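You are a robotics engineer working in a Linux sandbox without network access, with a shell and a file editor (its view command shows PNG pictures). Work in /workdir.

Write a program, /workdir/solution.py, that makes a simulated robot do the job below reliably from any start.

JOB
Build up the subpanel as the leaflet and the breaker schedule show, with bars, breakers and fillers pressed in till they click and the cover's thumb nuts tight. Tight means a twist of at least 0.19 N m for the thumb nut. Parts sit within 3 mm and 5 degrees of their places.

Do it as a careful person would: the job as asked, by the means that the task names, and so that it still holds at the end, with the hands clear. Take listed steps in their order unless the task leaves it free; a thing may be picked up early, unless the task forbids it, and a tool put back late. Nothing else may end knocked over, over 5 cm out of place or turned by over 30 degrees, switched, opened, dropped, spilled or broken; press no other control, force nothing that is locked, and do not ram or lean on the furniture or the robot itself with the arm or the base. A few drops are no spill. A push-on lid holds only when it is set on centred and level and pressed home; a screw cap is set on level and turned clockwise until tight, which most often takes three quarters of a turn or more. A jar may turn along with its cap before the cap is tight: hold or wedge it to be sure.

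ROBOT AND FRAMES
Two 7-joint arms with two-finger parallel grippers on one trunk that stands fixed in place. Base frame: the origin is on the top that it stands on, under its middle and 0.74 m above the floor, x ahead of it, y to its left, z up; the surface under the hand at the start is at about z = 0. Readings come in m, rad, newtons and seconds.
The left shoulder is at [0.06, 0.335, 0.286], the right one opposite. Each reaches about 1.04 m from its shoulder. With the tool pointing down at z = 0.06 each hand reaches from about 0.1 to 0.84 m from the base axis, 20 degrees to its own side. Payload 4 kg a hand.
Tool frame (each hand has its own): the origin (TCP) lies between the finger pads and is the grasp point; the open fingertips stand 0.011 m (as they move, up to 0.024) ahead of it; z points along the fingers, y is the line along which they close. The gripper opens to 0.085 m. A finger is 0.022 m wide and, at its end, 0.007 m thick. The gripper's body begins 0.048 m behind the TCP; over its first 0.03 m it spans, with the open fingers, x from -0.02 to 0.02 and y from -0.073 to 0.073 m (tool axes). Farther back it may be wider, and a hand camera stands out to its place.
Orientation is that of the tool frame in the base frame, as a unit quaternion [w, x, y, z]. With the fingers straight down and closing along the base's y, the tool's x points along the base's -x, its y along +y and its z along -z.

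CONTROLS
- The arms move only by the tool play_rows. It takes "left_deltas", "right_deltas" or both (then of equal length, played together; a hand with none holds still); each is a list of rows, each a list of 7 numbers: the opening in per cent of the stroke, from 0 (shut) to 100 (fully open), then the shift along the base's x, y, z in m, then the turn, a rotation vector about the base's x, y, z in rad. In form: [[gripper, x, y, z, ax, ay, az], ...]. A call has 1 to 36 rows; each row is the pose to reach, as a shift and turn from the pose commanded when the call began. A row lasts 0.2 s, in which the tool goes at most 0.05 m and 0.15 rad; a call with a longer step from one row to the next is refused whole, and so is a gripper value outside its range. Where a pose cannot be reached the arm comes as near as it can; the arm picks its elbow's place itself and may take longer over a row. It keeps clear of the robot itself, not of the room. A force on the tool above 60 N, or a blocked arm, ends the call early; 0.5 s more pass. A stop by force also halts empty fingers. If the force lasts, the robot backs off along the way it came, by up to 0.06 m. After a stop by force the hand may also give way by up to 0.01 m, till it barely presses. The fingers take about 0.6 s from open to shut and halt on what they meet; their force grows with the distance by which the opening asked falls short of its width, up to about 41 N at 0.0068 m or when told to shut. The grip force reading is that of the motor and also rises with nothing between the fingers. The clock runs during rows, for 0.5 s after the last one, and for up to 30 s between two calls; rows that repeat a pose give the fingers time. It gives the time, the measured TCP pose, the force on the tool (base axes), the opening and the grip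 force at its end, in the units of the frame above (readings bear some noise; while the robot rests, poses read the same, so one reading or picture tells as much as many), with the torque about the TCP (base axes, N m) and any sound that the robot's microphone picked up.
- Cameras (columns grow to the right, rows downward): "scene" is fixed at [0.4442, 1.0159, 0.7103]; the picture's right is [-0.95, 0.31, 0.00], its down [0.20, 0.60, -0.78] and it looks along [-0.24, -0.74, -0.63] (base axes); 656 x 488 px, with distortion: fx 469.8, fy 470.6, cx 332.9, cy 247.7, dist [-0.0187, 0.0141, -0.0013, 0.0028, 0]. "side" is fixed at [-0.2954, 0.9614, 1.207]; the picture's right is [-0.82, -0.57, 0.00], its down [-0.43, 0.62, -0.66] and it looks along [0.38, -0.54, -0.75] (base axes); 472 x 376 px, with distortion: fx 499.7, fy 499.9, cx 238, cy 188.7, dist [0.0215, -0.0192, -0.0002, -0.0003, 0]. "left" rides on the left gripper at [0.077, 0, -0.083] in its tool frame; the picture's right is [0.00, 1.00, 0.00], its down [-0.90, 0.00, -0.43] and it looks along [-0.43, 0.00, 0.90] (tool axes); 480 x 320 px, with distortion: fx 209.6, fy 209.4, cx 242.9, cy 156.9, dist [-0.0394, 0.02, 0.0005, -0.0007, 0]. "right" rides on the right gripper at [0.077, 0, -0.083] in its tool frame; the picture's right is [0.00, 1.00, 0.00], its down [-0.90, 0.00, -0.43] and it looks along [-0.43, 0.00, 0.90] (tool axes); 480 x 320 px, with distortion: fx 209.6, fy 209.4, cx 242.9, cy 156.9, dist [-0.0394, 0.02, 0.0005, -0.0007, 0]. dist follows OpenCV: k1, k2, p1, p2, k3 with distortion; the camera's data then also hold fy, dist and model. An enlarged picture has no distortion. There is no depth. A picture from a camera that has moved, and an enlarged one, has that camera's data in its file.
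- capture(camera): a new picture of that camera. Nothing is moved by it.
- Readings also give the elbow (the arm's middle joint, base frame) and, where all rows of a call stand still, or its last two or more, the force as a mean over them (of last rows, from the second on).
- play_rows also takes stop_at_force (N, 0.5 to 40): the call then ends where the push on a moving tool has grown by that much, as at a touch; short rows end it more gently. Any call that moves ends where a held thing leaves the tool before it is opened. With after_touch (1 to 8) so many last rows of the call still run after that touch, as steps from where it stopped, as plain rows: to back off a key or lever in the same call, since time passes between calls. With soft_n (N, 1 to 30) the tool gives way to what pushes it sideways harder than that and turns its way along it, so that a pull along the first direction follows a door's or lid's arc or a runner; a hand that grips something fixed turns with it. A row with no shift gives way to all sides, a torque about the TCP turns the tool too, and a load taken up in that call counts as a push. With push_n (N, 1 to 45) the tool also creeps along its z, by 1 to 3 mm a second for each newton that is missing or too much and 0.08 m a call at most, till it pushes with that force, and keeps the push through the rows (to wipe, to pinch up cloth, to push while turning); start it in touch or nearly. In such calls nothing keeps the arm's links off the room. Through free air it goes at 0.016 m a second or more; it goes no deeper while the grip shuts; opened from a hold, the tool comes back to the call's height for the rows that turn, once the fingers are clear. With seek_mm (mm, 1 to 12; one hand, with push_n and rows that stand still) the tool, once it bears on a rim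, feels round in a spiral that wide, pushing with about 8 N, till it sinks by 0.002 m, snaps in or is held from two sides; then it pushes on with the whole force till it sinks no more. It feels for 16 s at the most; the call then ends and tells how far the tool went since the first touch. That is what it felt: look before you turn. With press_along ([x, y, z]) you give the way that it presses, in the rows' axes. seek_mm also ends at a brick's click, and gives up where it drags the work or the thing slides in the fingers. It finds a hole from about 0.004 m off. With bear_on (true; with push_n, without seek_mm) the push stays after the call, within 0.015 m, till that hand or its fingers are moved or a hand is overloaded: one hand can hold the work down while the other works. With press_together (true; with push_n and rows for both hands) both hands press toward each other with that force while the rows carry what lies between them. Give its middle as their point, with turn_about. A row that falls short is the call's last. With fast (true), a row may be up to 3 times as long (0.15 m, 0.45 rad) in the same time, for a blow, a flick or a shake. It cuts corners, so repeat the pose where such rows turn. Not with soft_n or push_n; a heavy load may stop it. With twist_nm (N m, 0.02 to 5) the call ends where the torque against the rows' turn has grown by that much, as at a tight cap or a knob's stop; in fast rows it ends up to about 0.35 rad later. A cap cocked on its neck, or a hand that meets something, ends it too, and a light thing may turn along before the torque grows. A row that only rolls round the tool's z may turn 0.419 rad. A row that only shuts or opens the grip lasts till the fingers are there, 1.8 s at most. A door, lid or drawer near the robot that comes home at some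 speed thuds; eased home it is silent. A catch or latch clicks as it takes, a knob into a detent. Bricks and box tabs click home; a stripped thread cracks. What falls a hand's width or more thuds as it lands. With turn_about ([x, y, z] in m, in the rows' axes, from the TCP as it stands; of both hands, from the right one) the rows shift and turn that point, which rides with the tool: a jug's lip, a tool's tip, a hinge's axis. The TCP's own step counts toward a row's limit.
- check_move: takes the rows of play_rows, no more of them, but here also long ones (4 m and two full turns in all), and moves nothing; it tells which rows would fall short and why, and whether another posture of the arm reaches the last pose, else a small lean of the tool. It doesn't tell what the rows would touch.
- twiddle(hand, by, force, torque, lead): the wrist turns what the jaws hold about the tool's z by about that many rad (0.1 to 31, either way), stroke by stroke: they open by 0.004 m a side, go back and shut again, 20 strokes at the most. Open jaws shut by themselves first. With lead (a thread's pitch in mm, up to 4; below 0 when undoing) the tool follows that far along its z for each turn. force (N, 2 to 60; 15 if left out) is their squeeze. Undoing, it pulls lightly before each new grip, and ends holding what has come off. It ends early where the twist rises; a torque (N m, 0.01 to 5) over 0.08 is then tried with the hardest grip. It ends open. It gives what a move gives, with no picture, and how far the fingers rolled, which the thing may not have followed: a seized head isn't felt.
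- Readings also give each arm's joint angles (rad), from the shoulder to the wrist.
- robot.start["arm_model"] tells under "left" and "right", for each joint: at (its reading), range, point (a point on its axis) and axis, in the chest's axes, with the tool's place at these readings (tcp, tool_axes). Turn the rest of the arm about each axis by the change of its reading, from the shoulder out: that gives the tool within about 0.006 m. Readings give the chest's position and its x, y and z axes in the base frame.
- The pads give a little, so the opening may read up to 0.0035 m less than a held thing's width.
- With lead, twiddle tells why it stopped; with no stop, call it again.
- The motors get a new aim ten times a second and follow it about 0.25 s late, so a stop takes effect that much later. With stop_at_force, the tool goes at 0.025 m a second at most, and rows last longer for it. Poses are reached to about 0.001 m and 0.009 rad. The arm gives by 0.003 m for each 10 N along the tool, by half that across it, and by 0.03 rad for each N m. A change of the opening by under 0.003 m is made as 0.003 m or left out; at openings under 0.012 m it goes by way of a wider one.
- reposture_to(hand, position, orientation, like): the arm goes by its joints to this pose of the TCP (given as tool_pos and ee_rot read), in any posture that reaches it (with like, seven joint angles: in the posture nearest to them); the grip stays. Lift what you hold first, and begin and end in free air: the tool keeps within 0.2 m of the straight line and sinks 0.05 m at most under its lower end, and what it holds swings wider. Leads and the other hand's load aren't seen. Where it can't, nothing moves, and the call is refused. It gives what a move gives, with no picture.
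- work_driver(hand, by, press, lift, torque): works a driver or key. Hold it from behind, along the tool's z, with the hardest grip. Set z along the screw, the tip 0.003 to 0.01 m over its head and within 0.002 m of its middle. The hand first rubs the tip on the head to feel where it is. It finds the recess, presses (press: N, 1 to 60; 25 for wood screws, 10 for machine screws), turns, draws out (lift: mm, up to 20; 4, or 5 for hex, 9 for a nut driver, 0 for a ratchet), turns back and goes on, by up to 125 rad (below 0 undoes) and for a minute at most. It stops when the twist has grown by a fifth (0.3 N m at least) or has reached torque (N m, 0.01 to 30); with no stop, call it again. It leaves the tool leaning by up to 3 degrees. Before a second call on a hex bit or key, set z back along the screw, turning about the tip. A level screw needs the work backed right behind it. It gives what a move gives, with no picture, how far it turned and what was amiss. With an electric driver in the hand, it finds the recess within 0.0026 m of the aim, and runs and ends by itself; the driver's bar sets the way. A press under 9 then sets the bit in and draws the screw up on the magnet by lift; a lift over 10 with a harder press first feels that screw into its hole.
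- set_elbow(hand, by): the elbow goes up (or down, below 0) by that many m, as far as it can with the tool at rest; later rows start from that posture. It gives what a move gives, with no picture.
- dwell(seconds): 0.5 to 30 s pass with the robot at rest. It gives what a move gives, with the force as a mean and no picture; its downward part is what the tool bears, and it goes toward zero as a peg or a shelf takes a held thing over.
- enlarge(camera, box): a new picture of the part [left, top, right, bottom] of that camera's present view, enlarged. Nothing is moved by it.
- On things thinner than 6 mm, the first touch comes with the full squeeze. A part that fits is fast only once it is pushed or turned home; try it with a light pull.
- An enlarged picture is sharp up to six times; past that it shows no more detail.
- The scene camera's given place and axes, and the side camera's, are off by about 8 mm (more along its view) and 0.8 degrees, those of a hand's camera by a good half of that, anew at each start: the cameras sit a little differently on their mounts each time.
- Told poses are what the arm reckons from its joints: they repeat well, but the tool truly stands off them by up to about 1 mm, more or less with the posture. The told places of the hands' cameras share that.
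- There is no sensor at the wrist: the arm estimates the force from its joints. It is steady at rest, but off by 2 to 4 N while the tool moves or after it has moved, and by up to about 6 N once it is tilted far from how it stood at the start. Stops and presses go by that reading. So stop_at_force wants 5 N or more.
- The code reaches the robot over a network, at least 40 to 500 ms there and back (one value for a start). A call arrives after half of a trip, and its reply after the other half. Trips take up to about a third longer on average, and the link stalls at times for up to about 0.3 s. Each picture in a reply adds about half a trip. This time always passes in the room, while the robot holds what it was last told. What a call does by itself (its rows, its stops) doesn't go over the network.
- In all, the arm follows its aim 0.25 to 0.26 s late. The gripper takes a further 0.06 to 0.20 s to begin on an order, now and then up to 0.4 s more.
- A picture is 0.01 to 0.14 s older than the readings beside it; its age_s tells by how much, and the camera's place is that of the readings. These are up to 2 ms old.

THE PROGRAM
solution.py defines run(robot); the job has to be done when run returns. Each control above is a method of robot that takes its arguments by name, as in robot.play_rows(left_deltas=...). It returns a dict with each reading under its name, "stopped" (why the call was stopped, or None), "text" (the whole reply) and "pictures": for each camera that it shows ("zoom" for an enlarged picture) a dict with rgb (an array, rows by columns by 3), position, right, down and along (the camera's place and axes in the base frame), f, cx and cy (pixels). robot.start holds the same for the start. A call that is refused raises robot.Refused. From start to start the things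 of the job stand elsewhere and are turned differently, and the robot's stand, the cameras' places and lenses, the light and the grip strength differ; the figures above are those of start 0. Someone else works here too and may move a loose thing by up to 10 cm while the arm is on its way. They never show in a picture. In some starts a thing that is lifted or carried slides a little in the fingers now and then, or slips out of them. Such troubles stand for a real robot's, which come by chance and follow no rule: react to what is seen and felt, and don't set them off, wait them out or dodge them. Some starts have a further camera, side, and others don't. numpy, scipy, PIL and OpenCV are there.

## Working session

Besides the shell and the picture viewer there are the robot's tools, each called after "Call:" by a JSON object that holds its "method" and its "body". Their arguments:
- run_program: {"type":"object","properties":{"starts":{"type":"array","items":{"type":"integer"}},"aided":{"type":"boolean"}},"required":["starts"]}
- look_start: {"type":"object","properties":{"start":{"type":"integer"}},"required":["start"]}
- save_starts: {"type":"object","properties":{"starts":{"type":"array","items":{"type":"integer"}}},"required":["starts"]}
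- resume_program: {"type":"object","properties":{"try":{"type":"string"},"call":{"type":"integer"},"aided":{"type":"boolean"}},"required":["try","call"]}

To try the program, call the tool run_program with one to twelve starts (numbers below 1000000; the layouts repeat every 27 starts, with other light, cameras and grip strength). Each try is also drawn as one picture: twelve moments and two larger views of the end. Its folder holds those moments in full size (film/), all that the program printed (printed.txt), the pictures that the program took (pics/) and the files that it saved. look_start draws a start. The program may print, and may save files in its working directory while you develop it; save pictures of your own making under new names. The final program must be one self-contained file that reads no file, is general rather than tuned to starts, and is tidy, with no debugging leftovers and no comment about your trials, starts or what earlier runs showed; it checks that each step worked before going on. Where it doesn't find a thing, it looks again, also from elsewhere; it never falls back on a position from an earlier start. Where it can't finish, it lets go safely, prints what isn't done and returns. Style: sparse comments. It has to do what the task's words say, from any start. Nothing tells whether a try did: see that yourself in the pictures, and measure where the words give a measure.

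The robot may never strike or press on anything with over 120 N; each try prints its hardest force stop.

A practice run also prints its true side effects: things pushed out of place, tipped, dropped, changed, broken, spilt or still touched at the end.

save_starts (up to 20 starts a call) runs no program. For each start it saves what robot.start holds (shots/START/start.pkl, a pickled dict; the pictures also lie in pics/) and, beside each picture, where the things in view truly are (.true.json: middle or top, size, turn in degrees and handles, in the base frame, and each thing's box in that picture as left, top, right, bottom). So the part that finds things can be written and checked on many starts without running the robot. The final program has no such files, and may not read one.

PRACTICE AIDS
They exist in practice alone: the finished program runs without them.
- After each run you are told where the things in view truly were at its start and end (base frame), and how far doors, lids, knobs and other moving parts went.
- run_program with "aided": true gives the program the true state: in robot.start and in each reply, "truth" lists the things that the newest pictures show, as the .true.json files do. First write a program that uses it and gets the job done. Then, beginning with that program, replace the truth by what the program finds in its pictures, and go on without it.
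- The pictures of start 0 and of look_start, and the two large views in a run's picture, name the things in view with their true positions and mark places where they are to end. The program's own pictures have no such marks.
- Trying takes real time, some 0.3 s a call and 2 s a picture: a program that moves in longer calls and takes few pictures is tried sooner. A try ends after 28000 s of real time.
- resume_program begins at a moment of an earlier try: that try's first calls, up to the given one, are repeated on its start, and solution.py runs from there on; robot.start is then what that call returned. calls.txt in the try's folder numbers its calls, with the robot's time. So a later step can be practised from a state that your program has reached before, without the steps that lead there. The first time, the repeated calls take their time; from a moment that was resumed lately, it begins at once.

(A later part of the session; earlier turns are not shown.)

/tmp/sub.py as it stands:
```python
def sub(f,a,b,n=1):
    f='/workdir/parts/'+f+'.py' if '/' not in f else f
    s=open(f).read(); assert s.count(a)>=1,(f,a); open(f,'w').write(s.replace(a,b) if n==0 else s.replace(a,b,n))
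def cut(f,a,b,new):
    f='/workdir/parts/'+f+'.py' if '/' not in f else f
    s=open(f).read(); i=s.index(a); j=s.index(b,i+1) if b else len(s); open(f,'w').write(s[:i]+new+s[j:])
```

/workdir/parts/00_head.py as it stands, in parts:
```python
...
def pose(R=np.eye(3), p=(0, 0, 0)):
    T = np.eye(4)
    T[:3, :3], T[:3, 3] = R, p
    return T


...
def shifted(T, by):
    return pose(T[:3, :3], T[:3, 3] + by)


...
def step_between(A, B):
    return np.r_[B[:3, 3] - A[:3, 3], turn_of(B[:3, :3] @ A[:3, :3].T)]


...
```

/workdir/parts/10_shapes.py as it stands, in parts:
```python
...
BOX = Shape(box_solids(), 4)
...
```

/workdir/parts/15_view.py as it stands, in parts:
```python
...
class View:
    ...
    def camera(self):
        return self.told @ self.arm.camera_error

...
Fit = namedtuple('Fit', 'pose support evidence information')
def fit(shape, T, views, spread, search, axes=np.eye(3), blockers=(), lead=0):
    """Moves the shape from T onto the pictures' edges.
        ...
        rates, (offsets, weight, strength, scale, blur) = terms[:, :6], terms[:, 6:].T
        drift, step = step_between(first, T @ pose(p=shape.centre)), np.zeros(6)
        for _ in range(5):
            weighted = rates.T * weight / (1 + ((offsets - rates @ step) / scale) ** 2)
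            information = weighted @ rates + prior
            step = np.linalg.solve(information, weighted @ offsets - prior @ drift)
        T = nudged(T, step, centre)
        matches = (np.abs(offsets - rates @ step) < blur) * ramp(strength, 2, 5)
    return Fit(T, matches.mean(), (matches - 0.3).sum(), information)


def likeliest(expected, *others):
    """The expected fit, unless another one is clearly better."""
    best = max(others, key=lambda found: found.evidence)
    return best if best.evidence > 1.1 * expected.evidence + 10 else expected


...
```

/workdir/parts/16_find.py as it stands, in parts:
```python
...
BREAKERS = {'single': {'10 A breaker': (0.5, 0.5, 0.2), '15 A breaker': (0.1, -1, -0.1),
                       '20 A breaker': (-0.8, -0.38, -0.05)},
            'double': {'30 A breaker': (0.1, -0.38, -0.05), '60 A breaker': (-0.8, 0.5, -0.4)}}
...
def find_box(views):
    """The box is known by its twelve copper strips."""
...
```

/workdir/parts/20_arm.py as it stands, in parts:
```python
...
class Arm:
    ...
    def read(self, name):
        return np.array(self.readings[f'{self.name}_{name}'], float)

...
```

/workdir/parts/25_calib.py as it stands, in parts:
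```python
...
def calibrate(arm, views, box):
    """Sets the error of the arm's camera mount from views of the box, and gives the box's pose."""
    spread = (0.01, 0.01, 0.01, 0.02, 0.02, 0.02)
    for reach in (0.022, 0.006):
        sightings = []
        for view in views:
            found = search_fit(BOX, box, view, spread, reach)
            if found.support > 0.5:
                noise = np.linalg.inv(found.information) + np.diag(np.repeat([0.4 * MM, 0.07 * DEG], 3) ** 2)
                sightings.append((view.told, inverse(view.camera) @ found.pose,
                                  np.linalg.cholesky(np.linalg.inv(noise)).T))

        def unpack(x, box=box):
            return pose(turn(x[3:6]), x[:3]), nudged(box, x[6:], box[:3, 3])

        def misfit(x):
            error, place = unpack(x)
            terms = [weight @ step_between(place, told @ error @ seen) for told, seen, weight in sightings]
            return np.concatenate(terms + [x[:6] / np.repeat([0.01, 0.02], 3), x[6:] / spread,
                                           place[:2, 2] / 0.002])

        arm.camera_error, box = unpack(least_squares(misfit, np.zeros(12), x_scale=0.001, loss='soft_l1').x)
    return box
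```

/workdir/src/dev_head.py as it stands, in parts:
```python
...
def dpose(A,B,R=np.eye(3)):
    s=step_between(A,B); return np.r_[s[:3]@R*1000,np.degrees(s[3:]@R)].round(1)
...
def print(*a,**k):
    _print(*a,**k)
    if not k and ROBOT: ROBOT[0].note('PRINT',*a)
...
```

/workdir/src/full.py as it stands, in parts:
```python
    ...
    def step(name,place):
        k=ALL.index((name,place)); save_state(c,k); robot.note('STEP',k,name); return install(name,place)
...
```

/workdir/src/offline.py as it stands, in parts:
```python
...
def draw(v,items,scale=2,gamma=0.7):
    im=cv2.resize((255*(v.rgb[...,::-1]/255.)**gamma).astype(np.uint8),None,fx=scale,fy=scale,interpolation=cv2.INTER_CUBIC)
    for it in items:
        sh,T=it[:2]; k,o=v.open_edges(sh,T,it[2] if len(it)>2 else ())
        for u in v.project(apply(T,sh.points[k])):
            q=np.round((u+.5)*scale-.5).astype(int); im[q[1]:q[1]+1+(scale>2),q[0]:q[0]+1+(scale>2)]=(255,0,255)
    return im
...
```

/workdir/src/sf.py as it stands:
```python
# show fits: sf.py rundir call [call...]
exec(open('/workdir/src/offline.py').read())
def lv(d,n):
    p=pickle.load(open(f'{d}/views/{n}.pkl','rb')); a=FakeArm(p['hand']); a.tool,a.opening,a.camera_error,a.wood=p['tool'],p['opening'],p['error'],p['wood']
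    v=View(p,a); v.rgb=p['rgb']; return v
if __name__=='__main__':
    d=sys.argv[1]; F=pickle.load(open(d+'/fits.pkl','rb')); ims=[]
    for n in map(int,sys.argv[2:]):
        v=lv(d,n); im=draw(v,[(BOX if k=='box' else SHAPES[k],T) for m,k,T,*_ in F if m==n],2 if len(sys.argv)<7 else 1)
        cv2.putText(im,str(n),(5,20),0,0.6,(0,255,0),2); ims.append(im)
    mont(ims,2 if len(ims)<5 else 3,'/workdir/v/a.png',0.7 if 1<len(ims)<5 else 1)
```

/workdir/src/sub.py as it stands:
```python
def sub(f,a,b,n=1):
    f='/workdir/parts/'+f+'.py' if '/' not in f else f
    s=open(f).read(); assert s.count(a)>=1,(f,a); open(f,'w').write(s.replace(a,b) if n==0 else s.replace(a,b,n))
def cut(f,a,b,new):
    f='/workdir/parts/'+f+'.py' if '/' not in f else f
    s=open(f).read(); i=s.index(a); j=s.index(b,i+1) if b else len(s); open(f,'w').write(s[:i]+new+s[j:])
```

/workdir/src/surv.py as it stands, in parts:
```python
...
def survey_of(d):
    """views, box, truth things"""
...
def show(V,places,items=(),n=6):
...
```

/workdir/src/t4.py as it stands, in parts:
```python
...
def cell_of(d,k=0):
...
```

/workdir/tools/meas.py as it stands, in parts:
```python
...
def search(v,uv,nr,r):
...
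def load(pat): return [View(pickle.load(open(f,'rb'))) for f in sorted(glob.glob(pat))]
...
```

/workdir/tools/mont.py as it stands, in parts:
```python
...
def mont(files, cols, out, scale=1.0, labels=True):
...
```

```bash
cd /workdir; cat > src/slips.py <<'EOF'
import glob,pickle,sys,re,numpy as np
for d in sorted(sum((glob.glob('runs/'+a+'*') for a in sys.argv[1:]),[])):
    try: L=open(d+'/trace.txt').read().split('\n')
    except: continue
    t0=None; lifts=0
    for i,l in enumerate(L):
        m=re.match(r'(\d+) (\d+)s play (\w) (\S+) p\[([^\]]*)\]',l)
        if m:
            if 'set_grip<close' in l: t0=int(m[2]); lifts+=1; p0=np.array(m[5].split(),float)
            last=m
        if 'slipped' in l:
            p=np.array(last[5].split(),float); row=re.search(r'in row (\d+)',L[i-1]) 
            print(d[5:],last[1],l.split('the ')[-2].split(' slipped')[0],'lift',lifts,'dt',int(last[2])-t0,last[4],'row',row and row[1],'p',p.round(),'moved',round(np.linalg.norm(p-p0)))
EOF
python3 src/slips.py 019 020 022 023
```

```text
019_start12 82 cable entry lift 1 dt 7 travel<reach<lower row 22 p [ 416. -267.  138.] moved 297
019_start12 82 cable entry lift 1 dt 7 travel<reach<lower row None p [ 416. -267.  138.] moved 297
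019_start6 126 cable entry lift 3 dt 4 travel<reach<set_down row 10 p [ 139. -123.  137.] moved 104
019_start6 410 20 A breaker lift 20 dt 2 rise<pick<bring row 5 p [ 580. -796.  110.] moved 89
019_start6 469 30 A breaker lift 24 dt 2 rise<pick<bring row 5 p [ 352. -966.  132.] moved 99
020_start14 294 20 A breaker lift 14 dt 14 travel<reach<set_down row 3 p [108. 188. 133.] moved 390
020_start14 366 10 A breaker lift 18 dt 1 rise<pick<bring row 5 p [ 269. -143.  154.] moved 86
020_start14 594 20 A breaker lift 28 dt 4 travel<reach<set_down row 5 p [ 309. -254.  124.] moved 127
020_start15 118 cable entry lift 3 dt 1 rise<pick<bring row 4 p [248. -72. 106.] moved 65
020_start15 347 10 A breaker lift 17 dt 3 travel<reach<set_down row 6 p [ 306. -680.  126.] moved 135
020_start15 398 20 A breaker lift 20 dt 5 travel<reach<set_down row 15 p [ 272. -558.  121.] moved 192
020_start20 332 10 A breaker lift 14 dt 1 rise<pick<bring row 4 p [ 323. -533.  122.] moved 94
022_start25 102 cable entry lift 3 dt 5 travel<reach<set_down row 10 p [248. 261. 191.] moved 245
023_start27 225 15 A breaker lift 10 dt 1 rise<pick<bring row 4 p [ 220. -168.  164.] moved 95
023_start27 385 20 A breaker lift 19 dt 2 rise<pick<bring row 5 p [ 556. -159.  115.] moved 94
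023_start27 396 20 A breaker lift 20 dt 2 rise<pick<bring row 5 p [ 568. -143.  101.] moved 80
023_start32 167 neutral bar lift 5 dt 12 travel<reach<hand_over row None p [383.  14. 156.] moved 358
023_start34 258 15 A breaker lift 11 dt 4 travel<reach<lower row 10 p [360. 133. 168.] moved 350
023_start34 258 15 A breaker lift 11 dt 4 travel<reach<lower row None p [360. 133. 168.] moved 350
023_start34 321 15 A breaker lift 13 dt 1 rise<pick<bring row 5 p [148. -48. 159.] moved 91
023_start34 451 20 A breaker lift 18 dt 7 travel<reach<set_down row 17 p [ 37. 192. 178.] moved 194
023_start34 485 20 A breaker lift 20 dt 2 rise<pick<bring row 5 p [222. -72. 168.] moved 100
023_start34 634 20 A breaker lift 25 dt 3 travel<reach<lower row 6 p [204. 175. 168.] moved 144
023_start34 634 20 A breaker lift 25 dt 3 travel<reach<lower row None p [204. 175. 168.] moved 144
023_start34 649 20 A breaker lift 26 dt 2 rise<pick<bring row 4 p [172. 177. 144.] moved 75
023_start36 87 cable entry lift 1 dt 10 travel<reach<lower row 33 p [ 422. -229.  138.] moved 349
023_start36 87 cable entry lift 1 dt 10 travel<reach<lower row None p [ 422. -229.  138.] moved 349
023_start42 182 ground bar lift 7 dt 14 travel<reach<lower row 24 p [ 345. -374.  140.] moved 354
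023_start42 182 ground bar lift 7 dt 14 travel<reach<lower row None p [ 345. -374.  140.] moved 354
023_start45 271 15 A breaker lift 11 dt 7 travel<reach<lower row 27 p [ 344. -590.  197.] moved 281
023_start45 271 15 A breaker lift 11 dt 7 travel<reach<lower row None p [ 344. -590.  197.] moved 281
```

```bash
cd /workdir && grep -h "real" runs/023*/trace.txt | tr '\n' ';'; echo; cat > tr.sh <<'EOF'
#!/bin/bash
# tr.sh run pattern before after
grep -v "chec . can_follow\|enla . \|park<travel" /workdir/runs/$1/trace.txt | grep -m${5:-1} -B$3 -A$4 "$2" | sed "s/; the commanded pose.*//; s/{'stopped': .stopped in//; s/the force on the tool changed by as much as was asked/TOUCH/; s/  */ /g" | cut -c1-190
EOF
chmod +x tr.sh; ./tr.sh 023_start40 "not where" 5 2; echo; ./tr.sh 023_start46 "missed" 8 2;  echo; ./tr.sh 023_start46 "Not done" 32 0
```

```text
    real 1827 691;    real 2222 757;    real 1890 710;    real 2446 181;    real 4056 844;    real 2029 672;    real 2652 218;    real 3865 402;    real 2375 360;    real 2097 727;    real 2306 637;    real 1021 184;
 STATE 4 at call 172
 STEP 4 60 A breaker
 choose ('60 A breaker', array([ 0.46, -0.07, 0.03]), 'set down', 'right')
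175 432s repo l reposture<travel<park p[122.5 684.5 299.4] F[-2. -1. 2.] w14.0 
177 438s play r travel<reach<pick p[461.8 -72.7 130.5] F[-1. -1. -0.] w85.3 
 sight 60 A breaker [0. 0. 0. 0. 0. 0.] the 60 A breaker is not where it was true-est [ 0.9 -0.9 -0.1] z0.025 tilt 90 yaw 112.0
 PRINT Trouble with the 60 A breaker: the 60 A breaker is not where it was
180 443s play r travel<look<look_around p[461.6 -69.3 329.8] F[ 0. -2. 1.] w85.3 

 choose ('neutral bar', array([ 0.1 , -0.16, 0.01]), 'pass', 'left')
147 310s play l travel<reach<pick p[ 121. -170.8 127.4] F[0. 0. 0.] w32.8 
 sight neutral bar [ 1.4 1.2 0.3 0. 0. -0.2] score 1.44 true-est [-1.1 -0.9 -0.4] z0.007 tilt 90 yaw -122.0
150 311s play l pick<bring<install p[ 121.2 -168.5 96.6] F[1. 0. 1.] w32.8 
151 315s play l feel<pick<bring p[ 121.7 -168.7 27.8] F[0. 0. 0.] w32.8 
152 316s play l set_grip<close<pick p[ 121.7 -168.7 27.9] F[0. 0. 0.] w0.0 
153 317s play l set_grip<close<pick p[ 121.7 -168.7 27.8] F[0. 0. 0.] w32.8 
154 320s play l rise<pick<bring p[ 121.6 -169. 127.3] F[-0. 0. -0.] w32.8 
 PRINT Trouble with the neutral bar: the fingers missed the neutral bar
155 322s play l travel<look<look_around p[ 141.5 -130.8 327.5] F[0. 0. 1.] w85.3 
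156 323s play l travel<look<look_around p[ 141.7 -131. 326.8] F[ 0. -0. 1.] w85.3 

192 386s play r lower<seat<bring p[ 293.5 -432.3 139.3] F[-1. 0. -1.] w8.1 
193 390s play r feel<lower<seat p[ 294.6 -431.7 49.7] F[-1. 0. -1.] w8.1 
194 392s play r feel<lower<seat p[ 294.8 -431.7 49.5] F[-0. 1. -1.] w8.1 row 3 (right hand): TOUCH
195 405s play r press<lower<seat p[ 292.8 -431.5 45.7] F[-2. 0. -0.] w8.1 row 9 (right hand): it sank and bears again, or is held from two sides
 lower False gap 3.4
196 407s play r feel<seat<bring p[ 293. -431.6 75.3] F[-1. 1. -2.] w8.1 
197 408s play r travel<reach<lower p[ 293.9 -431.2 139.3] F[-1. 0. -2.] w8.1 
 load moved [ 0.8 -0.7 6.6 -0. 0. 0.1] True true-est [2.7 0.6 3.7] z0.108 tilt 3 yaw -91.0
 box moved [ 0.2 0.2 -0. 0. -0. 0. ] support 0.82
201 410s play r lower<seat<bring p[ 293.7 -432.7 145.4] F[-1. 0. -3.] w8.1 
202 415s play r feel<lower<seat p[ 293.8 -432.3 56.3] F[-2. 0. -2.] w8.1 
203 416s play r feel<lower<seat p[ 293.8 -431.9 49.6] F[-2. 1. 1.] w8.1 
 lower True gap 0.8
204 418s play r press<press_home<seat p[ 293.7 -432.3 49.1] F[-6. 3. 34.] w8.1 
205 421s play r press<press_home<seat p[ 293.7 -432.3 48.2] F[-7. 4. 45.] w8.1 
206 422s play r set_grip<let_go<seat p[ 293.5 -432.1 48.1] F[-2. 0. -1.] w13.6 
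207 424s play r rise<seat<bring p[ 294. -431.8 133.5] F[-1. 1. -1.] w13.9 
208 427s play r travel<reach<tamp p[ 269.8 -438.4 112.1] F[-0. 0. -1.] w0.0 
 box moved [-0.1 -0.5 -0.1 -0. -0. 0. ] support 0.78
211 430s play r tamp<seat<bring p[ 270.2 -437.9 82.7] F[-0. -1. -1.] w0.0 
212 431s play r feel<tamp<seat p[ 269.3 -438.3 53.9] F[-2. 0. 1.] w0.0 
213 434s play r press<press_home<tamp p[ 269.2 -438.3 53.4] F[-5. 1. 34.] w0.0 
214 436s play r press<press_home<tamp p[ 269.3 -438.6 53.7] F[-6. 2. 46.] w0.0 
215 437s play r rise<tamp<seat p[ 269.3 -438.3 98.2] F[ 1. -0. -0.] w0.0 
216 438s play r travel<reach<tamp p[ 270. -437.8 112.5] F[-1. -0. -0.] w0.0 
 box moved [ 0.2 0.1 -0. -0. -0. 0. ] support 0.78
219 440s play r tamp<seat<bring p[ 270.8 -438.5 82.8] F[-0. -0. 0.] w0.0 
220 442s play r feel<tamp<seat p[ 269.6 -438.4 54.1] F[-2. 0. 4.] w0.0 
221 444s play r press<press_home<tamp p[ 269.5 -438.5 53.6] F[-3. 2. 35.] w0.0 
222 447s play r press<press_home<tamp p[ 269.4 -438.5 53.6] F[-4. 2. 44.] w0.0 
223 448s play r rise<tamp<seat p[ 270.1 -438.1 98.4] F[-0. 1. -1.] w0.0 
224 451s play r travel<park p[ 123.4 -683.6 299.6] F[-2. 0. -2.] w0.0 
 PRINT Not done: neutral bar, ground bar, 60 A breaker, 15 A breaker, 20 A breaker, 10 A breaker, 20 A breaker, 30 A breaker, 15 A breaker, 20 A breaker, cover, filler, filler, thumb nut, th
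```

```bash
cd /workdir && ./tr.sh 023_start46 "^192 " 26 0; grep -h -A1 "look_at_load<lower" runs/02[23]*/trace.txt | grep moved | grep -c . ; python3 - <<'EOF'
import glob,re
for f in sorted(glob.glob('/workdir/runs/02[23]*/trace.txt')):
    L=open(f).read().split('\n'); step=''
    for i,l in enumerate(L):
        if 'STEP' in l: step=l.split(None,2)[2]
        if 'lower False' in l: print(f.split('/')[3][-2:],L[i-1].split()[0],step[:8],l.split()[-1],end='; ')
EOF
```

```text
162 340s play l travel<reach<pick p[ 177.6 -146.1 126.6] F[ 2. -0. 1.] w32.8 
 sight neutral bar [ 0.1 0.5 0.4 0. 0. -0. ] score 1.65 true-est [-0.8 -0.6 -0.9] z0.007 tilt 90 yaw -103.0
165 341s play l pick<bring<install p[ 177.4 -145.7 96.9] F[1. 0. 0.] w32.8 
166 345s play l feel<pick<bring p[ 178.1 -145.7 27.8] F[-0. -1. -0.] w32.8 
167 346s play l set_grip<close<pick p[ 178.1 -145.6 27.9] F[ 0. -1. 0.] w24.1 
168 348s play l rise<pick<bring p[ 177.8 -145.5 127.8] F[-0. -1. 0.] w24.1 
169 350s play l travel<reach<hand_over p[384.5 14.2 156.9] F[1. 0. 1.] w24.1 
 load moved [ 0.3 0.3 -1.2 0. -0. -0.5] True true-est [-1.4 -1.8 -1.7] z0.142 tilt 46 yaw 93.0
172 355s play r travel<hand_over<bring p[336.1 -76.5 221.2] F[ 1. -1. 1.] w24.1 
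174 356s play r hand_over<bring<install p[340.5 -41.3 179.1] F[ 1. -1. 0.] w24.1 
175 358s play r feel<hand_over<bring p[339. -24.5 160.9] F[ 1. -1. 1.] w24.1 
176 359s play r set_grip<close<hand_over p[338.9 -24.4 162.1] F[-1. 0. 2.] w8.1 
177 360s play l set_grip<let_go<hand_over p[384.7 14.3 157.5] F[ 0. -1. 1.] w29.6 
178 362s play l hand_over<bring<install p[384.6 70.6 213.9] F[ 1. -2. 1.] w29.6 
179 367s play l travel<park<hand_over p[122.7 684. 299.7] F[0. 0. 1.] w29.6 
180 372s play r travel<reach<lower p[ 294.4 -433.4 139.5] F[-1. 0. -2.] w8.1 
 load moved [ 0.3 1.2 0.1 0. 0.1 -0.3] True true-est [ 2.5 1.5 -1.6] z0.109 tilt 1 yaw -90.0
 box moved [ 0.6 0.7 0. 0. 0. -0. ] support 0.83
184 375s play r lower<seat<bring p[ 293.9 -432. 139.7] F[-1. 0. -2.] w8.1 
185 379s play r feel<lower<seat p[ 294.2 -431.4 51.8] F[-1. 1. 5.] w8.1 
186 381s play r feel<lower<seat p[ 293.3 -431.3 49.2] F[-3. -1. -1.] w8.1 row 5 (right hand): TOUCH
 lower False gap 6.6
187 382s play r feel<seat<bring p[ 293.5 -430.8 79.4] F[-1. 1. -1.] w8.1 
188 383s play r travel<reach<lower p[ 294.8 -431.4 139.8] F[-1. 0. -0.] w8.1 
 load moved [-0.4 0.2 -0.4 0. 0.1 -0.4] True true-est [ 4.5 0.9 -3.4] z0.108 tilt 3 yaw -90.0
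 box moved [-0.3 -0.1 0. 0. 0. -0. ] support 0.83
192 386s play r lower<seat<bring p[ 293.5 -432.3 139.3] F[-1. 0. -1.] w8.1 
178
25 156 cable en 34.2; 25 165 cable en 5.6; 25 174 cable en 5.5; 25 196 cable en 33.9; 25 204 cable en 5.4; 25 213 cable en 5.3; 25 235 cable en 34.0; 25 243 cable en 5.8; 25 251 cable en 5.6; 25 273 cable en 33.7; 25 281 cable en 6.0; 25 290 cable en 5.9; 25 313 cable en 6.4; 25 321 cable en 6.2; 25 330 cable en 5.7; 28 81 cable en 27.5; 34 404 15 A bre 65.3; 34 412 15 A bre 64.7; 34 525 20 A bre 65.3; 34 533 20 A bre 64.4; 34 541 20 A bre 63.8; 34 563 20 A bre 51.2; 34 571 20 A bre 49.1; 34 579 20 A bre 49.1; 34 601 20 A bre 51.2; 34 609 20 A bre 49.4; 34 617 20 A bre 49.3; 34 842 20 A bre 45.5; 35 577 filler 3.8; 42 104 cable en 26.9; 45 454 20 A bre 27.9; 45 493 10 A bre 31.3; 45 501 10 A bre 26.4; 45 509 10 A bre 21.5; 45 531 10 A bre 26.8; 45 539 10 A bre 21.9; 45 547 10 A bre 19.8; 45 569 10 A bre 27.4; 45 577 10 A bre 21.8; 45 585 10 A bre 24.2; 45 607 10 A bre 27.5; 45 615 10 A bre 22.5; 45 623 10 A bre 20.7; 45 645 10 A bre 27.5; 45 653 10 A bre 21.3; 45 661 10 A bre 20.7; 46 115 cable en 28.9; 46 186 neutral  6.6; 46 195 neutral  3.4; 
```

```bash
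cd /workdir && cat src/sv.py; grep -n "^18[123] \|^17[0-3] " runs/023_start46/trace.txt | cut -c1-90; grep -B1 "sight 60" runs/023_start40/trace.txt | cut -c1-60; python3 src/sv.py 023s46:182 023s46:190 023s46:171 023s40:179
```

```text
# sv.py run:call[:kind] ... draws the fit of that call, else the prior of the nearest known part
import sys; args=sys.argv[1:]; sys.argv=sys.argv[:1]
exec(open('/workdir/src/sf.py').read().split("if __name__")[0])
ims=[]
for a in args:
    d,n=a.split(':'); d=glob.glob('/workdir/runs/'+d.replace('s','_start'))[0]; n=int(n); v=lv(d,n)
    F=[f for f in pickle.load(open(d+'/fits.pkl','rb')) if f[0]==n]
    im=draw(v,[(BOX if k=='box' else SHAPES[k],T) for m,k,T,*_ in F],1); im=cv2.resize(im,(480,320),interpolation=cv2.INTER_AREA) if len(args)>4 else im
    cv2.putText(im,a,(5,20),0,0.6,(0,255,0),2); ims.append(im)
mont(ims,2 if len(ims)<5 else 3,'/workdir/v/a.png',1)
200:170 0s chec l can_follow<reach<hand_over 
201:171 0s enla l close_up<look_at_load<hand_over 
203:172 355s play r travel<hand_over<bring p[336.1 -76.5 221.2] F[ 1. -1.  1.] w24.1 
204:173 0s enla r close_up<hand_over<bring 
212:181 0s chec r can_follow<reach<lower 
213:182 0s enla r close_up<look_at_load<lower 
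215:183 0s enla r look_at_box<lower<seat 
179 0s enla r close_up<sight<pick 
    sight 60 A breaker [0. 0. 0. 0. 0. 0.] the 60 A breaker 
--
344 0s enla r close_up<sight<pick 
    sight 60 A breaker [0. 0. 0. 0. 0. 0.] the 60 A breaker 
```

View /workdir/v/a.png

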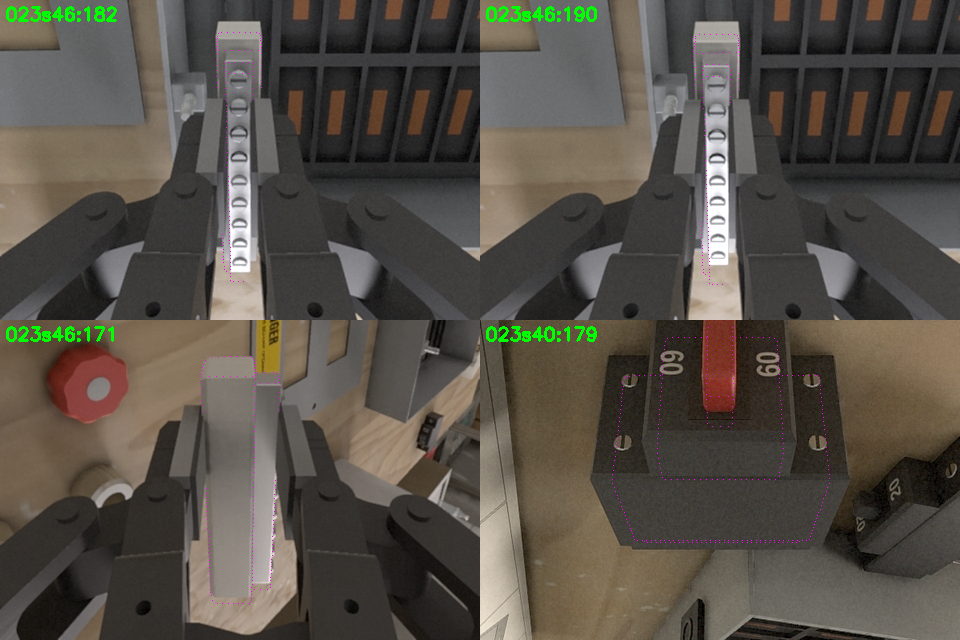

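```bash
cd /workdir && cat > src/t10.py <<'EOF'
exec(open('/workdir/src/surv.py').read())
d='runs/023_start40'
V,box,tr=survey_of(d); c=cell_of(d)
for p in c.table.parts:
    if p.kind=='double': print(p.name,p.score,p.centre,p.pose[:3,:3])
show(V,[(0.463,-0.073,0.025)],[(p.shape,p.pose) for p in c.table.parts if p.kind in BREAKERS],6)
EOF
OMP_NUM_THREADS=1 timeout 570 python3 src/t10.py
```

```text
30 A breaker 1.339159323108476 [ 0.58 -0.25  0.02] [[-0.   -0.56 -0.83]
 [ 0.    0.83 -0.56]
 [ 1.   -0.   -0.  ]]
60 A breaker 1.2584205272016193 [ 0.46 -0.07  0.03] [[-0.   -0.93  0.37]
 [-0.   -0.37 -0.93]
 [ 1.   -0.   -0.  ]]
```

View /workdir/v/a.png

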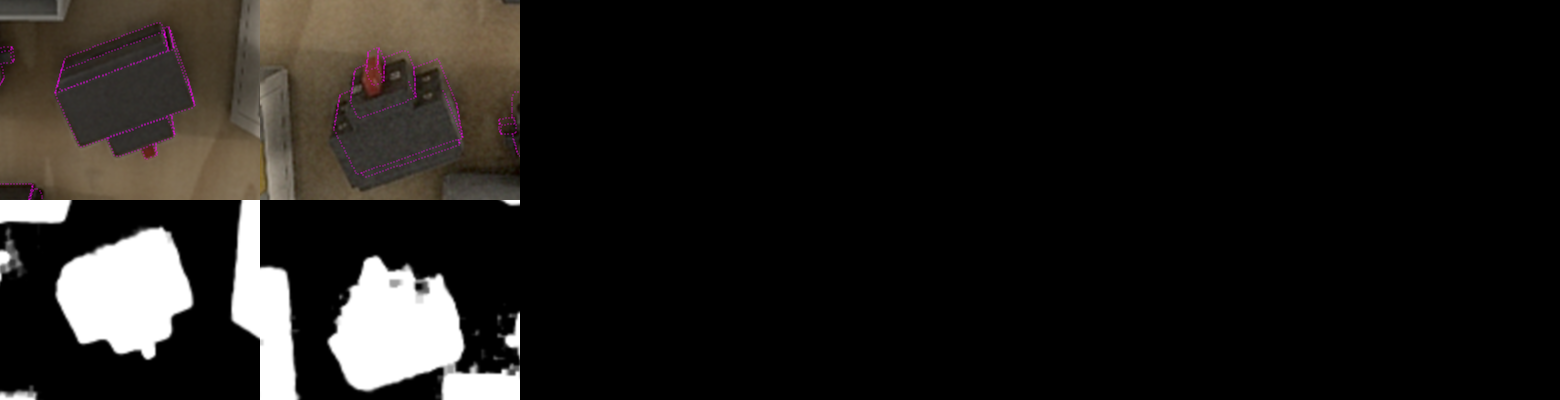

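```bash
cd /workdir && cat > src/t13.py <<'EOF'
exec(open('/workdir/src/t4.py').read().rsplit('if __name__',1)[0])
for d in sorted(glob.glob('runs/02[0-9]*')):
    if not os.path.exists(d+'/state_0.pkl'): continue
    st=pickle.load(gzip.open(d+'/state_0.pkl')); L=open(d+'/trace.txt').read().split('\n')
    s=d[5:]
    for a in st['arms']:
        n=sum(1 for l in L if f"enla {a['name'][0]} get_bearings" in l)
        e=step_between(np.eye(4),a['camera_error']); s+=f" | {n} {(e[:3]*1000).round().astype(int)} {np.degrees(e[3:]).round(1)}"
    print(s,'dbox',(1000*(st['arms'][0]['box']-st['arms'][1]['box'])[:3,3]).round(1))
EOF
OMP_NUM_THREADS=1 timeout 570 python3 src/t13.py
```

```text
020_start14 | 6 [ 5  3 -1] [ 0.7 -0.2 -0.1] | 6 [ 0  2 -6] [ 0.4  0.1 -0.2] dbox [1.3 1.7 1. ]
020_start15 | 6 [ 4 -3  3] [-0.4  0.4  0.3] | 6 [ 1 -2 -5] [ 0.1  0.3 -0.2] dbox [ 1.5 -0.6 -0.3]
020_start16 | 6 [2 3 2] [ 0.   0.3 -0.5] | 6 [-3 -1  6] [-0.2  0.3  0.3] dbox [ 2.1 -0.1  0.6]
020_start17 | 6 [-2  0 -2] [-0.   0.3 -0.2] | 6 [-3 -2  4] [ 0.2 -0.2 -0.2] dbox [-0.5  0.8  0.9]
020_start18 | 6 [-2 -3 -1] [ 0.3 -0.  -0. ] | 6 [ 3 -1 -3] [-0.1 -0.2  0.6] dbox [-1.7  0.5  0.9]
020_start19 | 6 [3 4 2] [ 0.3 -0.1 -0. ] | 6 [ 2  0 -1] [-0.3  0.1 -0.3] dbox [1.3 0.3 0.5]
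020_start20 | 6 [-2 -2  5] [-0.1  0.4 -0.3] | 6 [-2 -3  1] [0.3 0.2 0. ] dbox [-2.5 -0.6  1.9]
020_start21 | 6 [-1  3  1] [0.  0.3 0.3] | 6 [-2 -2 -2] [-0.5  0.1 -0.3] dbox [-0.7 -0.2  1.9]
021_start1 | 6 [-5 -3 -1] [ 0.6  0.1 -0.1] | 6 [ 3  5 -3] [-0.4  0.2  0.1] dbox [-0.4 -2.3  1.5]
021_start18 | 6 [-2 -3  0] [ 0.3 -0.  -0. ] | 6 [ 3 -1 -3] [-0.1 -0.2  0.6] dbox [-1.9  0.4  0.4]
021_start19 | 6 [3 4 1] [ 0.3 -0.1 -0. ] | 6 [2 0 0] [-0.3  0.1 -0.3] dbox [1.6 1.  1.2]
021_start22 | 6 [ 0 -1  5] [ 0.2 -0.  -0.3] | 6 [ 1 -3  1] [ 0.1  0.1 -0. ] dbox [0.6 1.2 0.8]
021_start23 | 6 [-2  0 -6] [ 0.1  0.3 -0.1] | 6 [ 0  0 -1] [ 0.   0.3 -0.2] dbox [1.7 1.3 0.9]
021_start24 | 6 [-2  2  4] [0.3 0.  0.1] | 6 [-3 -1 -3] [-0.   0.1  0. ] dbox [-0.8  0.3  1.2]
021_start25 | 6 [-1  0  2] [-0.2  0.7 -0.4] | 6 [-1  2  9] [ 0.2 -0.1  0.1] dbox [-0.2  1.4  0.9]
021_start26 | 6 [-1  0 -4] [0.3 0.2 0.1] | 6 [-5  3 -2] [-0.   0.2 -0.9] dbox [-1.3  0.7  1. ]
022_start25 | 6 [-1  0  2] [-0.3  0.7 -0.4] | 6 [-1  2  9] [ 0.2 -0.1  0.1] dbox [-0.1  1.3  0.8]
022_start28 | 6 [1 1 1] [-0.  -0.  -0.3] | 6 [ 0 -1  5] [-0.  -0.1  0.1] dbox [-0.5 -1.1 -0.1]
023_start27 | 6 [-6  1  6] [ 0.4  0.2 -0.3] | 6 [-2 -1  4] [-0.1 -0.1  0.3] dbox [1.  0.3 1.1]
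023_start30 | 6 [ 2 -7  9] [0.3 0.3 0. ] | 6 [-3  1  7] [ 0.3  0.1 -0. ] dbox [-1.7  0.7  2.1]
023_start31 | 6 [-4  5 -4] [-0.2 -0.6 -0.1] | 6 [ 4 -3  4] [-0.8  0.4 -0.3] dbox [ 0.7 -0.4  1.4]
023_start32 | 6 [-4 -2 -6] [-0.3  0.1 -0.1] | 6 [ 1  3 -3] [-0.   0.3  0.2] dbox [0.  1.  0.5]
023_start34 | 6 [-6  1 -2] [-0.3  0.   0. ] | 6 [ 0 -4 -8] [ 0.2  0.1 -0.4] dbox [ 2.7  0.9 -0.5]
023_start35 | 6 [1 0 4] [-0.   0.2 -0. ] | 6 [ 2 -6  4] [ 0.2  0.7 -0.4] dbox [ 0.1 -1.3  0.5]
023_start36 | 6 [-4 -1  0] [-0.   0.1  0.1] | 6 [3 1 8] [ 0.  -0.6  0.5] dbox [-0.7  1.1  0.4]
023_start40 | 6 [-2  1 -9] [-0.2  0.3 -0.3] | 6 [  2   8 -13] [ 0.1 -0.4 -0. ] dbox [-10.   16.2 -14.1]
023_start42 | 6 [1 7 3] [-0.1 -0.3 -0.3] | 6 [ 5  2 -3] [-0.4 -0.1  0.2] dbox [ 1.1 -1.2  1.2]
023_start43 | 6 [ 3 -2  3] [-0.3  0.5  0.1] | 6 [-1 -4 -2] [-0.2 -0.1  0.3] dbox [-2.5  1.4  3.1]
023_start45 | 6 [ 2  1 -9] [ 0.  -0.  -0.1] | 6 [5 0 2] [-0.3 -0.2 -0.4] dbox [0.7 1.5 1.1]
023_start46 | 6 [-2  3 -9] [-0.1  0.6 -0.1] | 6 [ 1  1 -7] [-0.1 -0.3  0. ] dbox [2.1 1.8 3.1]
```

```bash
cd /workdir && cat > src/t14.py <<'EOF'
import sys; args=sys.argv[1:]
exec(open('/workdir/src/surv.py').read())
exec(open('/workdir/src/sf.py').read().split("if __name__")[0])
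def calib_views(d,h):
    V=[lv(d,int(l.split()[0])) for l in open(d+'/trace.txt') if f"enla {h} get_bearings" in l]
    for v in V[1:]:
        V[0].arm.tool=v.tool; v.arm=V[0].arm
    return V
if __name__=='__main__':
  for d in args:
    V,box,tr=survey_of(d)
    for v in V: v.arm.camera_error=np.eye(4)
    f=find_box(V); print('found',f.support,dpose(box,f.pose) if 0 else (step_between(box,f.pose)*(1e3,1e3,1e3,57,57,57)).round(1))
    sf=search_fit
    def search_fit(*a,**k):
        r=sf(*a,**k); print('  %.2f'%r.support,(step_between(box,r.pose)*(1e3,1e3,1e3,57,57,57)).round(1)); return r
    C=calib_views(d,'r'); b=calibrate(C[0].arm,C,f.pose); print((step_between(box,b)*(1e3,1e3,1e3,57,57,57)).round(1),C[0].arm.camera_error[:3,3]*1000)
    mont([draw(v,[(BOX,b)],1) for v in C],3,'/workdir/v/a.png',1)
EOF
OMP_NUM_THREADS=1 timeout 570 python3 src/t14.py runs/023_start40
```

```text
found 0.7986129350408057 [ 0.  -0.9 -7.7  0.2 -0.  -0.4]
  0.42 [-1.6  1.5 -7.6  0.3  0.2 -0.1]
  0.58 [  3.6 -24.6   7.6   0.1  -0.2  -0.2]
  0.45 [-0.7 -2.2 -7.   0.6  1.  -0.5]
  0.62 [ 1.6 -4.8  0.2  0.7 -0.  -0. ]
  0.34 [-2.   6.  -5.7  0.3  0.7 -0.7]
  0.64 [ 0.3 -4.6  3.3  0.7 -0.2 -0.2]
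  0.32 [ 15.4 -17.2  28.3   0.   -0.6  -0.3]
  0.41 [ 12.3 -34.4  31.5  -0.3  -0.1  -0.3]
  0.48 [ 11.6 -18.7  30.2   0.3  -0.2  -0.5]
  0.81 [ 13.7 -25.5  23.9   0.1   0.   -0.3]
  0.33 [  9.2 -19.7  28.5   0.2  -0.2  -0.5]
  0.53 [ 10.2 -25.4  25.2   0.2   0.2  -0.3]
[ 10.  -16.2  14.1   0.1  -0.1  -0.3] [  1.92   7.73 -12.55]
```

```bash
cd /workdir && python3 - <<'EOF'
exec(open('/workdir/src/sub.py').read())
sub('25_calib',"""            found = search_fit(BOX, box, view, spread, reach)
            if found.support > 0.5:
""","""            found = search_fit(BOX, box, view, spread, reach)
            for depth in (-0.012, 0.012) * (found.support < 0.7):
                found = likeliest(found, search_fit(BOX, shifted(box, depth * view.camera[:3, 2]), view, spread, reach))
            if found.support > 0.55:
""")
sub('25_calib',"""    for reach in (0.022, 0.006):
""","""    box = shifted(box, -box[2, 3] * Z)
    for reach in (0.022, 0.006):
""")
sub('15_view',"return Fit(T, matches.mean(), (matches - 0.3).sum(), information)","return Fit(T, float(matches.mean()), (matches - 0.3).sum(), information)")
EOF
OMP_NUM_THREADS=1 timeout 570 python3 src/t14.py runs/023_start40 | tail -22
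cat > src/t10.py <<'EOF'
exec(open('/workdir/src/t14.py').read().rsplit('if __name__',1)[0])
sf=search_fit
for d in sorted(glob.glob('runs/02[23]*')):
    V,box,tr=survey_of(d); c=cell_of(d); s=d[5:]
    for v in V: v.arm.camera_error=np.eye(4)
    f=find_box(V); B=[]; t=time.time()
    for h in 'lr':
        C=calib_views(d,h); b=calibrate(C[0].arm,C,f.pose); B.append(b)
        S=[fit(BOX,b,[v],(1e-3,)*6,0.002).support for v in C]; s+=' | %.2f %.2f z%.1f'%(min(S),np.mean(S),b[2,3]*1000)
    print(s,((B[0]-B[1])[:3,3]*1000).round(1),'%.0fs'%(time.time()-t),flush=True)
EOF
OMP_NUM_THREADS=1 timeout 570 python3 src/t10.py
```

```text
found 0.7986129350408057 [ 0.  -0.9 -7.7  0.2 -0.  -0.4]
  0.55 [ 0.3  0.7  4.8 -0.5  0.4 -0.5]
  0.80 [-1.7  1.5  7.1  0.3 -0.4 -0.1]
  0.42 [ -1.8   6.1 -16.1  -0.3   0.1  -0. ]
  0.84 [ 3.6  0.7  7.7  0.  -0.2 -0.1]
  0.86 [ 0.5 -3.9  7.4 -0.3 -0.4 -0.3]
  0.62 [ 1.7 -4.9  0.3  0.7 -0.  -0. ]
  0.81 [ 4.8 -7.7  2.9  0.2  0.1  0. ]
  0.53 [ 4.7 18.   2.9  0.3  0.1 -0. ]
  0.66 [ 3.1 -1.7  7.   0.4 -0.3 -0.5]
  0.85 [ 3.7 -1.9  8.1 -0.2  0.1 -0.1]
  0.41 [ 12.3  10.7 -23.6   0.1   0.2  -0.2]
  0.81 [-0.6 -6.2  5.2  0.4 -0.2 -0.2]
  0.80 [ 1.7 -1.2 -0.4  0.1 -0.2 -0.2]
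  0.84 [ 1.6 -1.4 -0.3  0.   0.  -0.2]
  0.86 [ 1.4 -1.4 -0.7 -0.1 -0.3 -0.2]
  0.81 [ 1.5 -1.1 -1.3  0.  -0.1 -0.2]
  0.84 [ 1.6 -1.3 -0.2 -0.  -0.  -0.2]
  0.81 [ 1.5 -0.7 -0.9  0.1 -0.1 -0.1]
[ 1.6 -1.3 -0.6  0.  -0.1 -0.2] [ 0.9  -0.52  8.72]
022_start25 | 0.72 0.76 z0.4 | 0.78 0.82 z-0.5 [-0.1  1.3  0.8] 12sTraceback (most recent call last):
  File "/workdir/src/t10.py", line 4, in <module>
    V,box,tr=survey_of(d); c=cell_of(d); s=d[5:]
             ~~~~~~~~~^^^
  File "<string>", line 6, in survey_of
  File "<string>", line 6, in cell_of
TypeError: 'list' object is not callable
```

```bash
cd /workdir && sed -i 's/C=calib_views(d,h); b=calibrate(C\[0\].arm,C,f.pose)/W=calib_views(d,h); b=calibrate(W[0].arm,W,f.pose)/; s/for v in C\]/for v in W]/' src/t10.py && OMP_NUM_THREADS=1 timeout 570 python3 src/t10.py; ./tr.sh 023_start35 "thumb nut: a pose" 8 1; echo ...; ./tr.sh 023_start35 "no way" 3 34
```

```text
022_start25 | 0.72 0.76 z0.4 | 0.78 0.82 z-0.5 [-0.1  1.3  0.8] 13s
022_start28 | 0.81 0.83 z0.2 | 0.77 0.83 z0.3 [-0.5 -1.1 -0.1] 14s
023_start27 | 0.83 0.84 z0.4 | 0.78 0.82 z-0.8 [1.  0.3 1.1] 16s
023_start30 | 0.76 0.81 z0.7 | 0.61 0.62 z-1.4 [-1.7  0.7  2.1] 36s
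023_start31 | 0.79 0.83 z-0.2 | 0.81 0.83 z-1.6 [ 0.7 -0.4  1.4] 17s
023_start32 | 0.79 0.85 z0.2 | 0.76 0.79 z-0.3 [0.  1.  0.5] 13s
023_start34 | 0.79 0.82 z0.0 | 0.70 0.73 z0.6 [ 2.7  0.9 -0.5] 16s
023_start35 | 0.74 0.79 z0.3 | 0.82 0.83 z-0.2 [ 0.1 -1.3  0.5] 14s
023_start36 | 0.78 0.81 z0.4 | 0.68 0.72 z0.0 [-0.7  1.1  0.4] 16s
023_start40 | 0.79 0.82 z0.9 | 0.80 0.82 z0.3 [-1.6  1.3  0.6] 20s
023_start42 | 0.79 0.83 z0.5 | 0.74 0.79 z-0.7 [ 1.1 -1.2  1.2] 15s
023_start43 | 0.79 0.84 z1.5 | 0.82 0.85 z-1.6 [-2.5  1.4  3.1] 14s
023_start45 | 0.73 0.79 z0.6 | 0.83 0.85 z-0.5 [0.7 1.5 1.1] 16s
023_start46 | 0.70 0.78 z2.0 | 0.78 0.79 z-1.1 [2.1 1.8 3.1] 18s
588 1422s play r rise<seat<bring p[ 281.7 -213.2 178.3] F[ 0. -1. -2.] w35.7 
 STATE 15 at call 588
 STEP 15 thumb nut
 choose ('thumb nut', array([ 0.12, -0.28, 0.01]), 'set down', 'left')
590 1436s play l travel<reach<pick p[ 125.6 -274.2 218.5] F[ 2. -0. 1.] w34.6 {'left hand out of reach, approached as far as the arm can': 'row 29 (row 29: the arm would meet the other arm; 
591 1437s play l travel<reach<pick p[ 126. -273.3 240. ] F[ 0. -2. -1.] w34.6 
592 1440s repo l reposture<travel<reach p[ 124.7 -274. 239.9] F[-0. 0. -1.] w34.6 
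593 1442s play l travel<reach<pick p[ 124.8 -274. 220.7] F[ 0. -0. -0.] w34.6 {'left hand out of reach, approached as far as the arm can': 'row 1 (row 1: the arm would meet the other arm; sh
 PRINT Trouble with the thumb nut: a pose is out of the left arm's reach
 choose ('thumb nut', array([ 0.12, -0.28, 0.01]), 'set down', 'left')
...
630 1749s play r rise<seat<bring p[ 319.8 -159.6 193. ] F[-0. -3. -2.] w36.1 
 STATE 16 at call 630
 STEP 16 thumb nut
 choose there is no way to take the thumb nut
 PRINT Trouble with the thumb nut: there is no way to take the thumb nut
633 1776s repo r reposture<travel<park p[ 122.5 -684.5 300.4] F[ 1. -1. -0.] w36.1 
635 1786s play l travel<look<look_around p[ 167.7 -198. 317.3] F[ 1. -1. -2.] w85.1 
636 1788s play l travel<look<look_around p[ 166.3 -198.5 317.1] F[ 1. -1. -2.] w85.1 
637 1791s repo l reposture<travel<look p[ 166.2 -198.8 317.2] F[ 1. -2. -1.] w85.1 
638 1792s play l travel<look<look_around p[ 167.2 -198.3 317.3] F[ 1. -1. -0.] w85.1 
640 1799s play l travel<look<look_around p[ 188.6 -162.4 302.1] F[ 1. -1. -1.] w85.1 
 stock missing {} [('th', 121, -279, 8, 1.73)]
 choose ('thumb nut', array([ 0.12, -0.28, 0.01]), 'set down', 'left')
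642 1809s play l travel<reach<pick p[ 125.6 -275.4 217.4] F[-1. -2. 0.] w46.0 {'left hand out of reach, approached as far as the arm can': 'row 9 (row 9: the arm would meet the other arm; sh
643 1810s play l travel<reach<pick p[ 125.1 -275.3 240.7] F[ 1. -3. -0.] w46.0 
644 1812s repo l reposture<travel<reach p[ 125.6 -274.8 239.8] F[ 0. 0. -0.] w46.0 
645 1814s play l travel<reach<pick p[ 125.9 -275. 215.9] F[ 1. -2. -1.] w46.0 {'left hand out of reach, approached as far as the arm can': 'row 1 (row 1: the arm would meet the other arm; sh
 PRINT Trouble with the thumb nut: a pose is out of the left arm's reach
 choose ('thumb nut', array([ 0.12, -0.28, 0.01]), 'set down', 'left')
646 1824s play l travel<reach<pick p[ 128.1 -268. 129.3] F[ 1. -2. 1.] w46.0 
 sight thumb nut [-0.2 -0.1 -0.1 0. 0. 47. ] score 1.60 true-est [0.9 1.3 0.5] z0.008 tilt 0 yaw -100.0
649 1828s play l pick<bring<install p[ 121.5 -267.5 129. ] F[ 1. -2. 1.] w46.0 {'left hand out of reach, approached as far as the arm can': "row 8 (row 8: the arm would meet the robot's body
650 1829s play l feel<pick<bring p[ 121.7 -267.3 127.4] F[ 1. -2. 1.] w46.0 {'left hand out of reach, approached as far as the arm can': "row 1 (row 1: the arm would meet the robot's body; s
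651 1831s play l set_grip<close<pick p[ 121.6 -267.3 127.5] F[ 1. -2. 1.] w0.0 
652 1832s play l set_grip<close<pick p[ 121.6 -267.2 127.4] F[ 1. -2. 1.] w45.6 
653 1834s play l rise<pick<bring p[ 121.1 -267.9 168. ] F[-0. -1. 1.] w45.6 {'left hand out of reach, approached as far as the arm can': 'row 3 (row 3: the arm would meet the other arm; shor
 PRINT Trouble with the thumb nut: the fingers missed the thumb nut
654 1836s play l travel<look<look_around p[ 122.7 -266.5 168.3] F[ 3. 0. -2.] w85.1 {'left hand out of reach, approached as far as the arm can': 'row 1 (row 1: the arm would meet the other a
655 1837s play l travel<look<look_around p[ 123.4 -266.4 168.6] F[ 3. -2. 0.] w85.1 row 1 (left hand): the arm was blocked (hand on the robot's body)
 PRINT Trouble with the thumb nut: the left arm was stopped: stopped in row 1 (left hand): the arm was blocked (hand on the robot's body)
656 1839s play l travel<look<look_around p[ 123. -266. 169.5] F[2. 0. 2.] w85.1 row 1 (left hand): the arm was blocked (hand on the robot's body)
 PRINT Trouble with the thumb nut: the left arm was stopped: stopped in row 1 (left hand): the arm was blocked (hand on the robot's body)
657 1840s play l travel<look<look_around p[ 123. -265.8 169. ] F[0. 0. 0.] w85.1 row 1 (left hand): the arm was blocked (hand on the robot's body)
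 PRINT Trouble with the thumb nut: the left arm was stopped: stopped in row 1 (left hand): the arm was blocked (hand on the robot's body)
658 1842s play l travel<look<look_around p[ 122.5 -265.6 168.7] F[ 1. -1. 0.] w85.1 row 1 (left hand): the arm was blocked (hand on the robot's body)
 PRINT Trouble with the thumb nut: the left arm was stopped: stopped in row 1 (left hand): the arm was blocked (hand on the robot's body)
659 1843s play l travel<look<look_around p[ 122.7 -265.6 168.9] F[ 1. -1. 0.] w85.1 row 1 (left hand): the arm was blocked (hand on the robot's body)
 PRINT Trouble with the thumb nut: the left arm was stopped: stopped in row 1 (left hand): the arm was blocked (hand on the robot's body)
```

```bash
cd /workdir && for r in 36 42 45 34; do grep -A14 -m1 "slipped" runs/023_start$r/trace.txt | grep "enla" | cut -d' ' -f1 | tr '\n' ' '; echo; done; python3 - <<'EOF'
import sys
exec(open('/workdir/src/sf.py').read().split("if __name__")[0])
ims=[]
for r in (36,42,45,34):
    d=f'runs/023_start{r}'; L=open(d+'/trace.txt').read().split('\n'); i=next(i for i,l in enumerate(L) if 'slipped' in l)
    ns=[int(l.split()[0]) for l in L[i:i+20] if 'enla' in l][:3]
    ims+=[draw(lv(d,n),[],1,0.6) for n in ns]
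mont(ims,3,'/workdir/v/a.png',1)
EOF
```

```text
92 97 
184 186 188 190 193 
275 277 279 281 
260 262 264 266 268 
```

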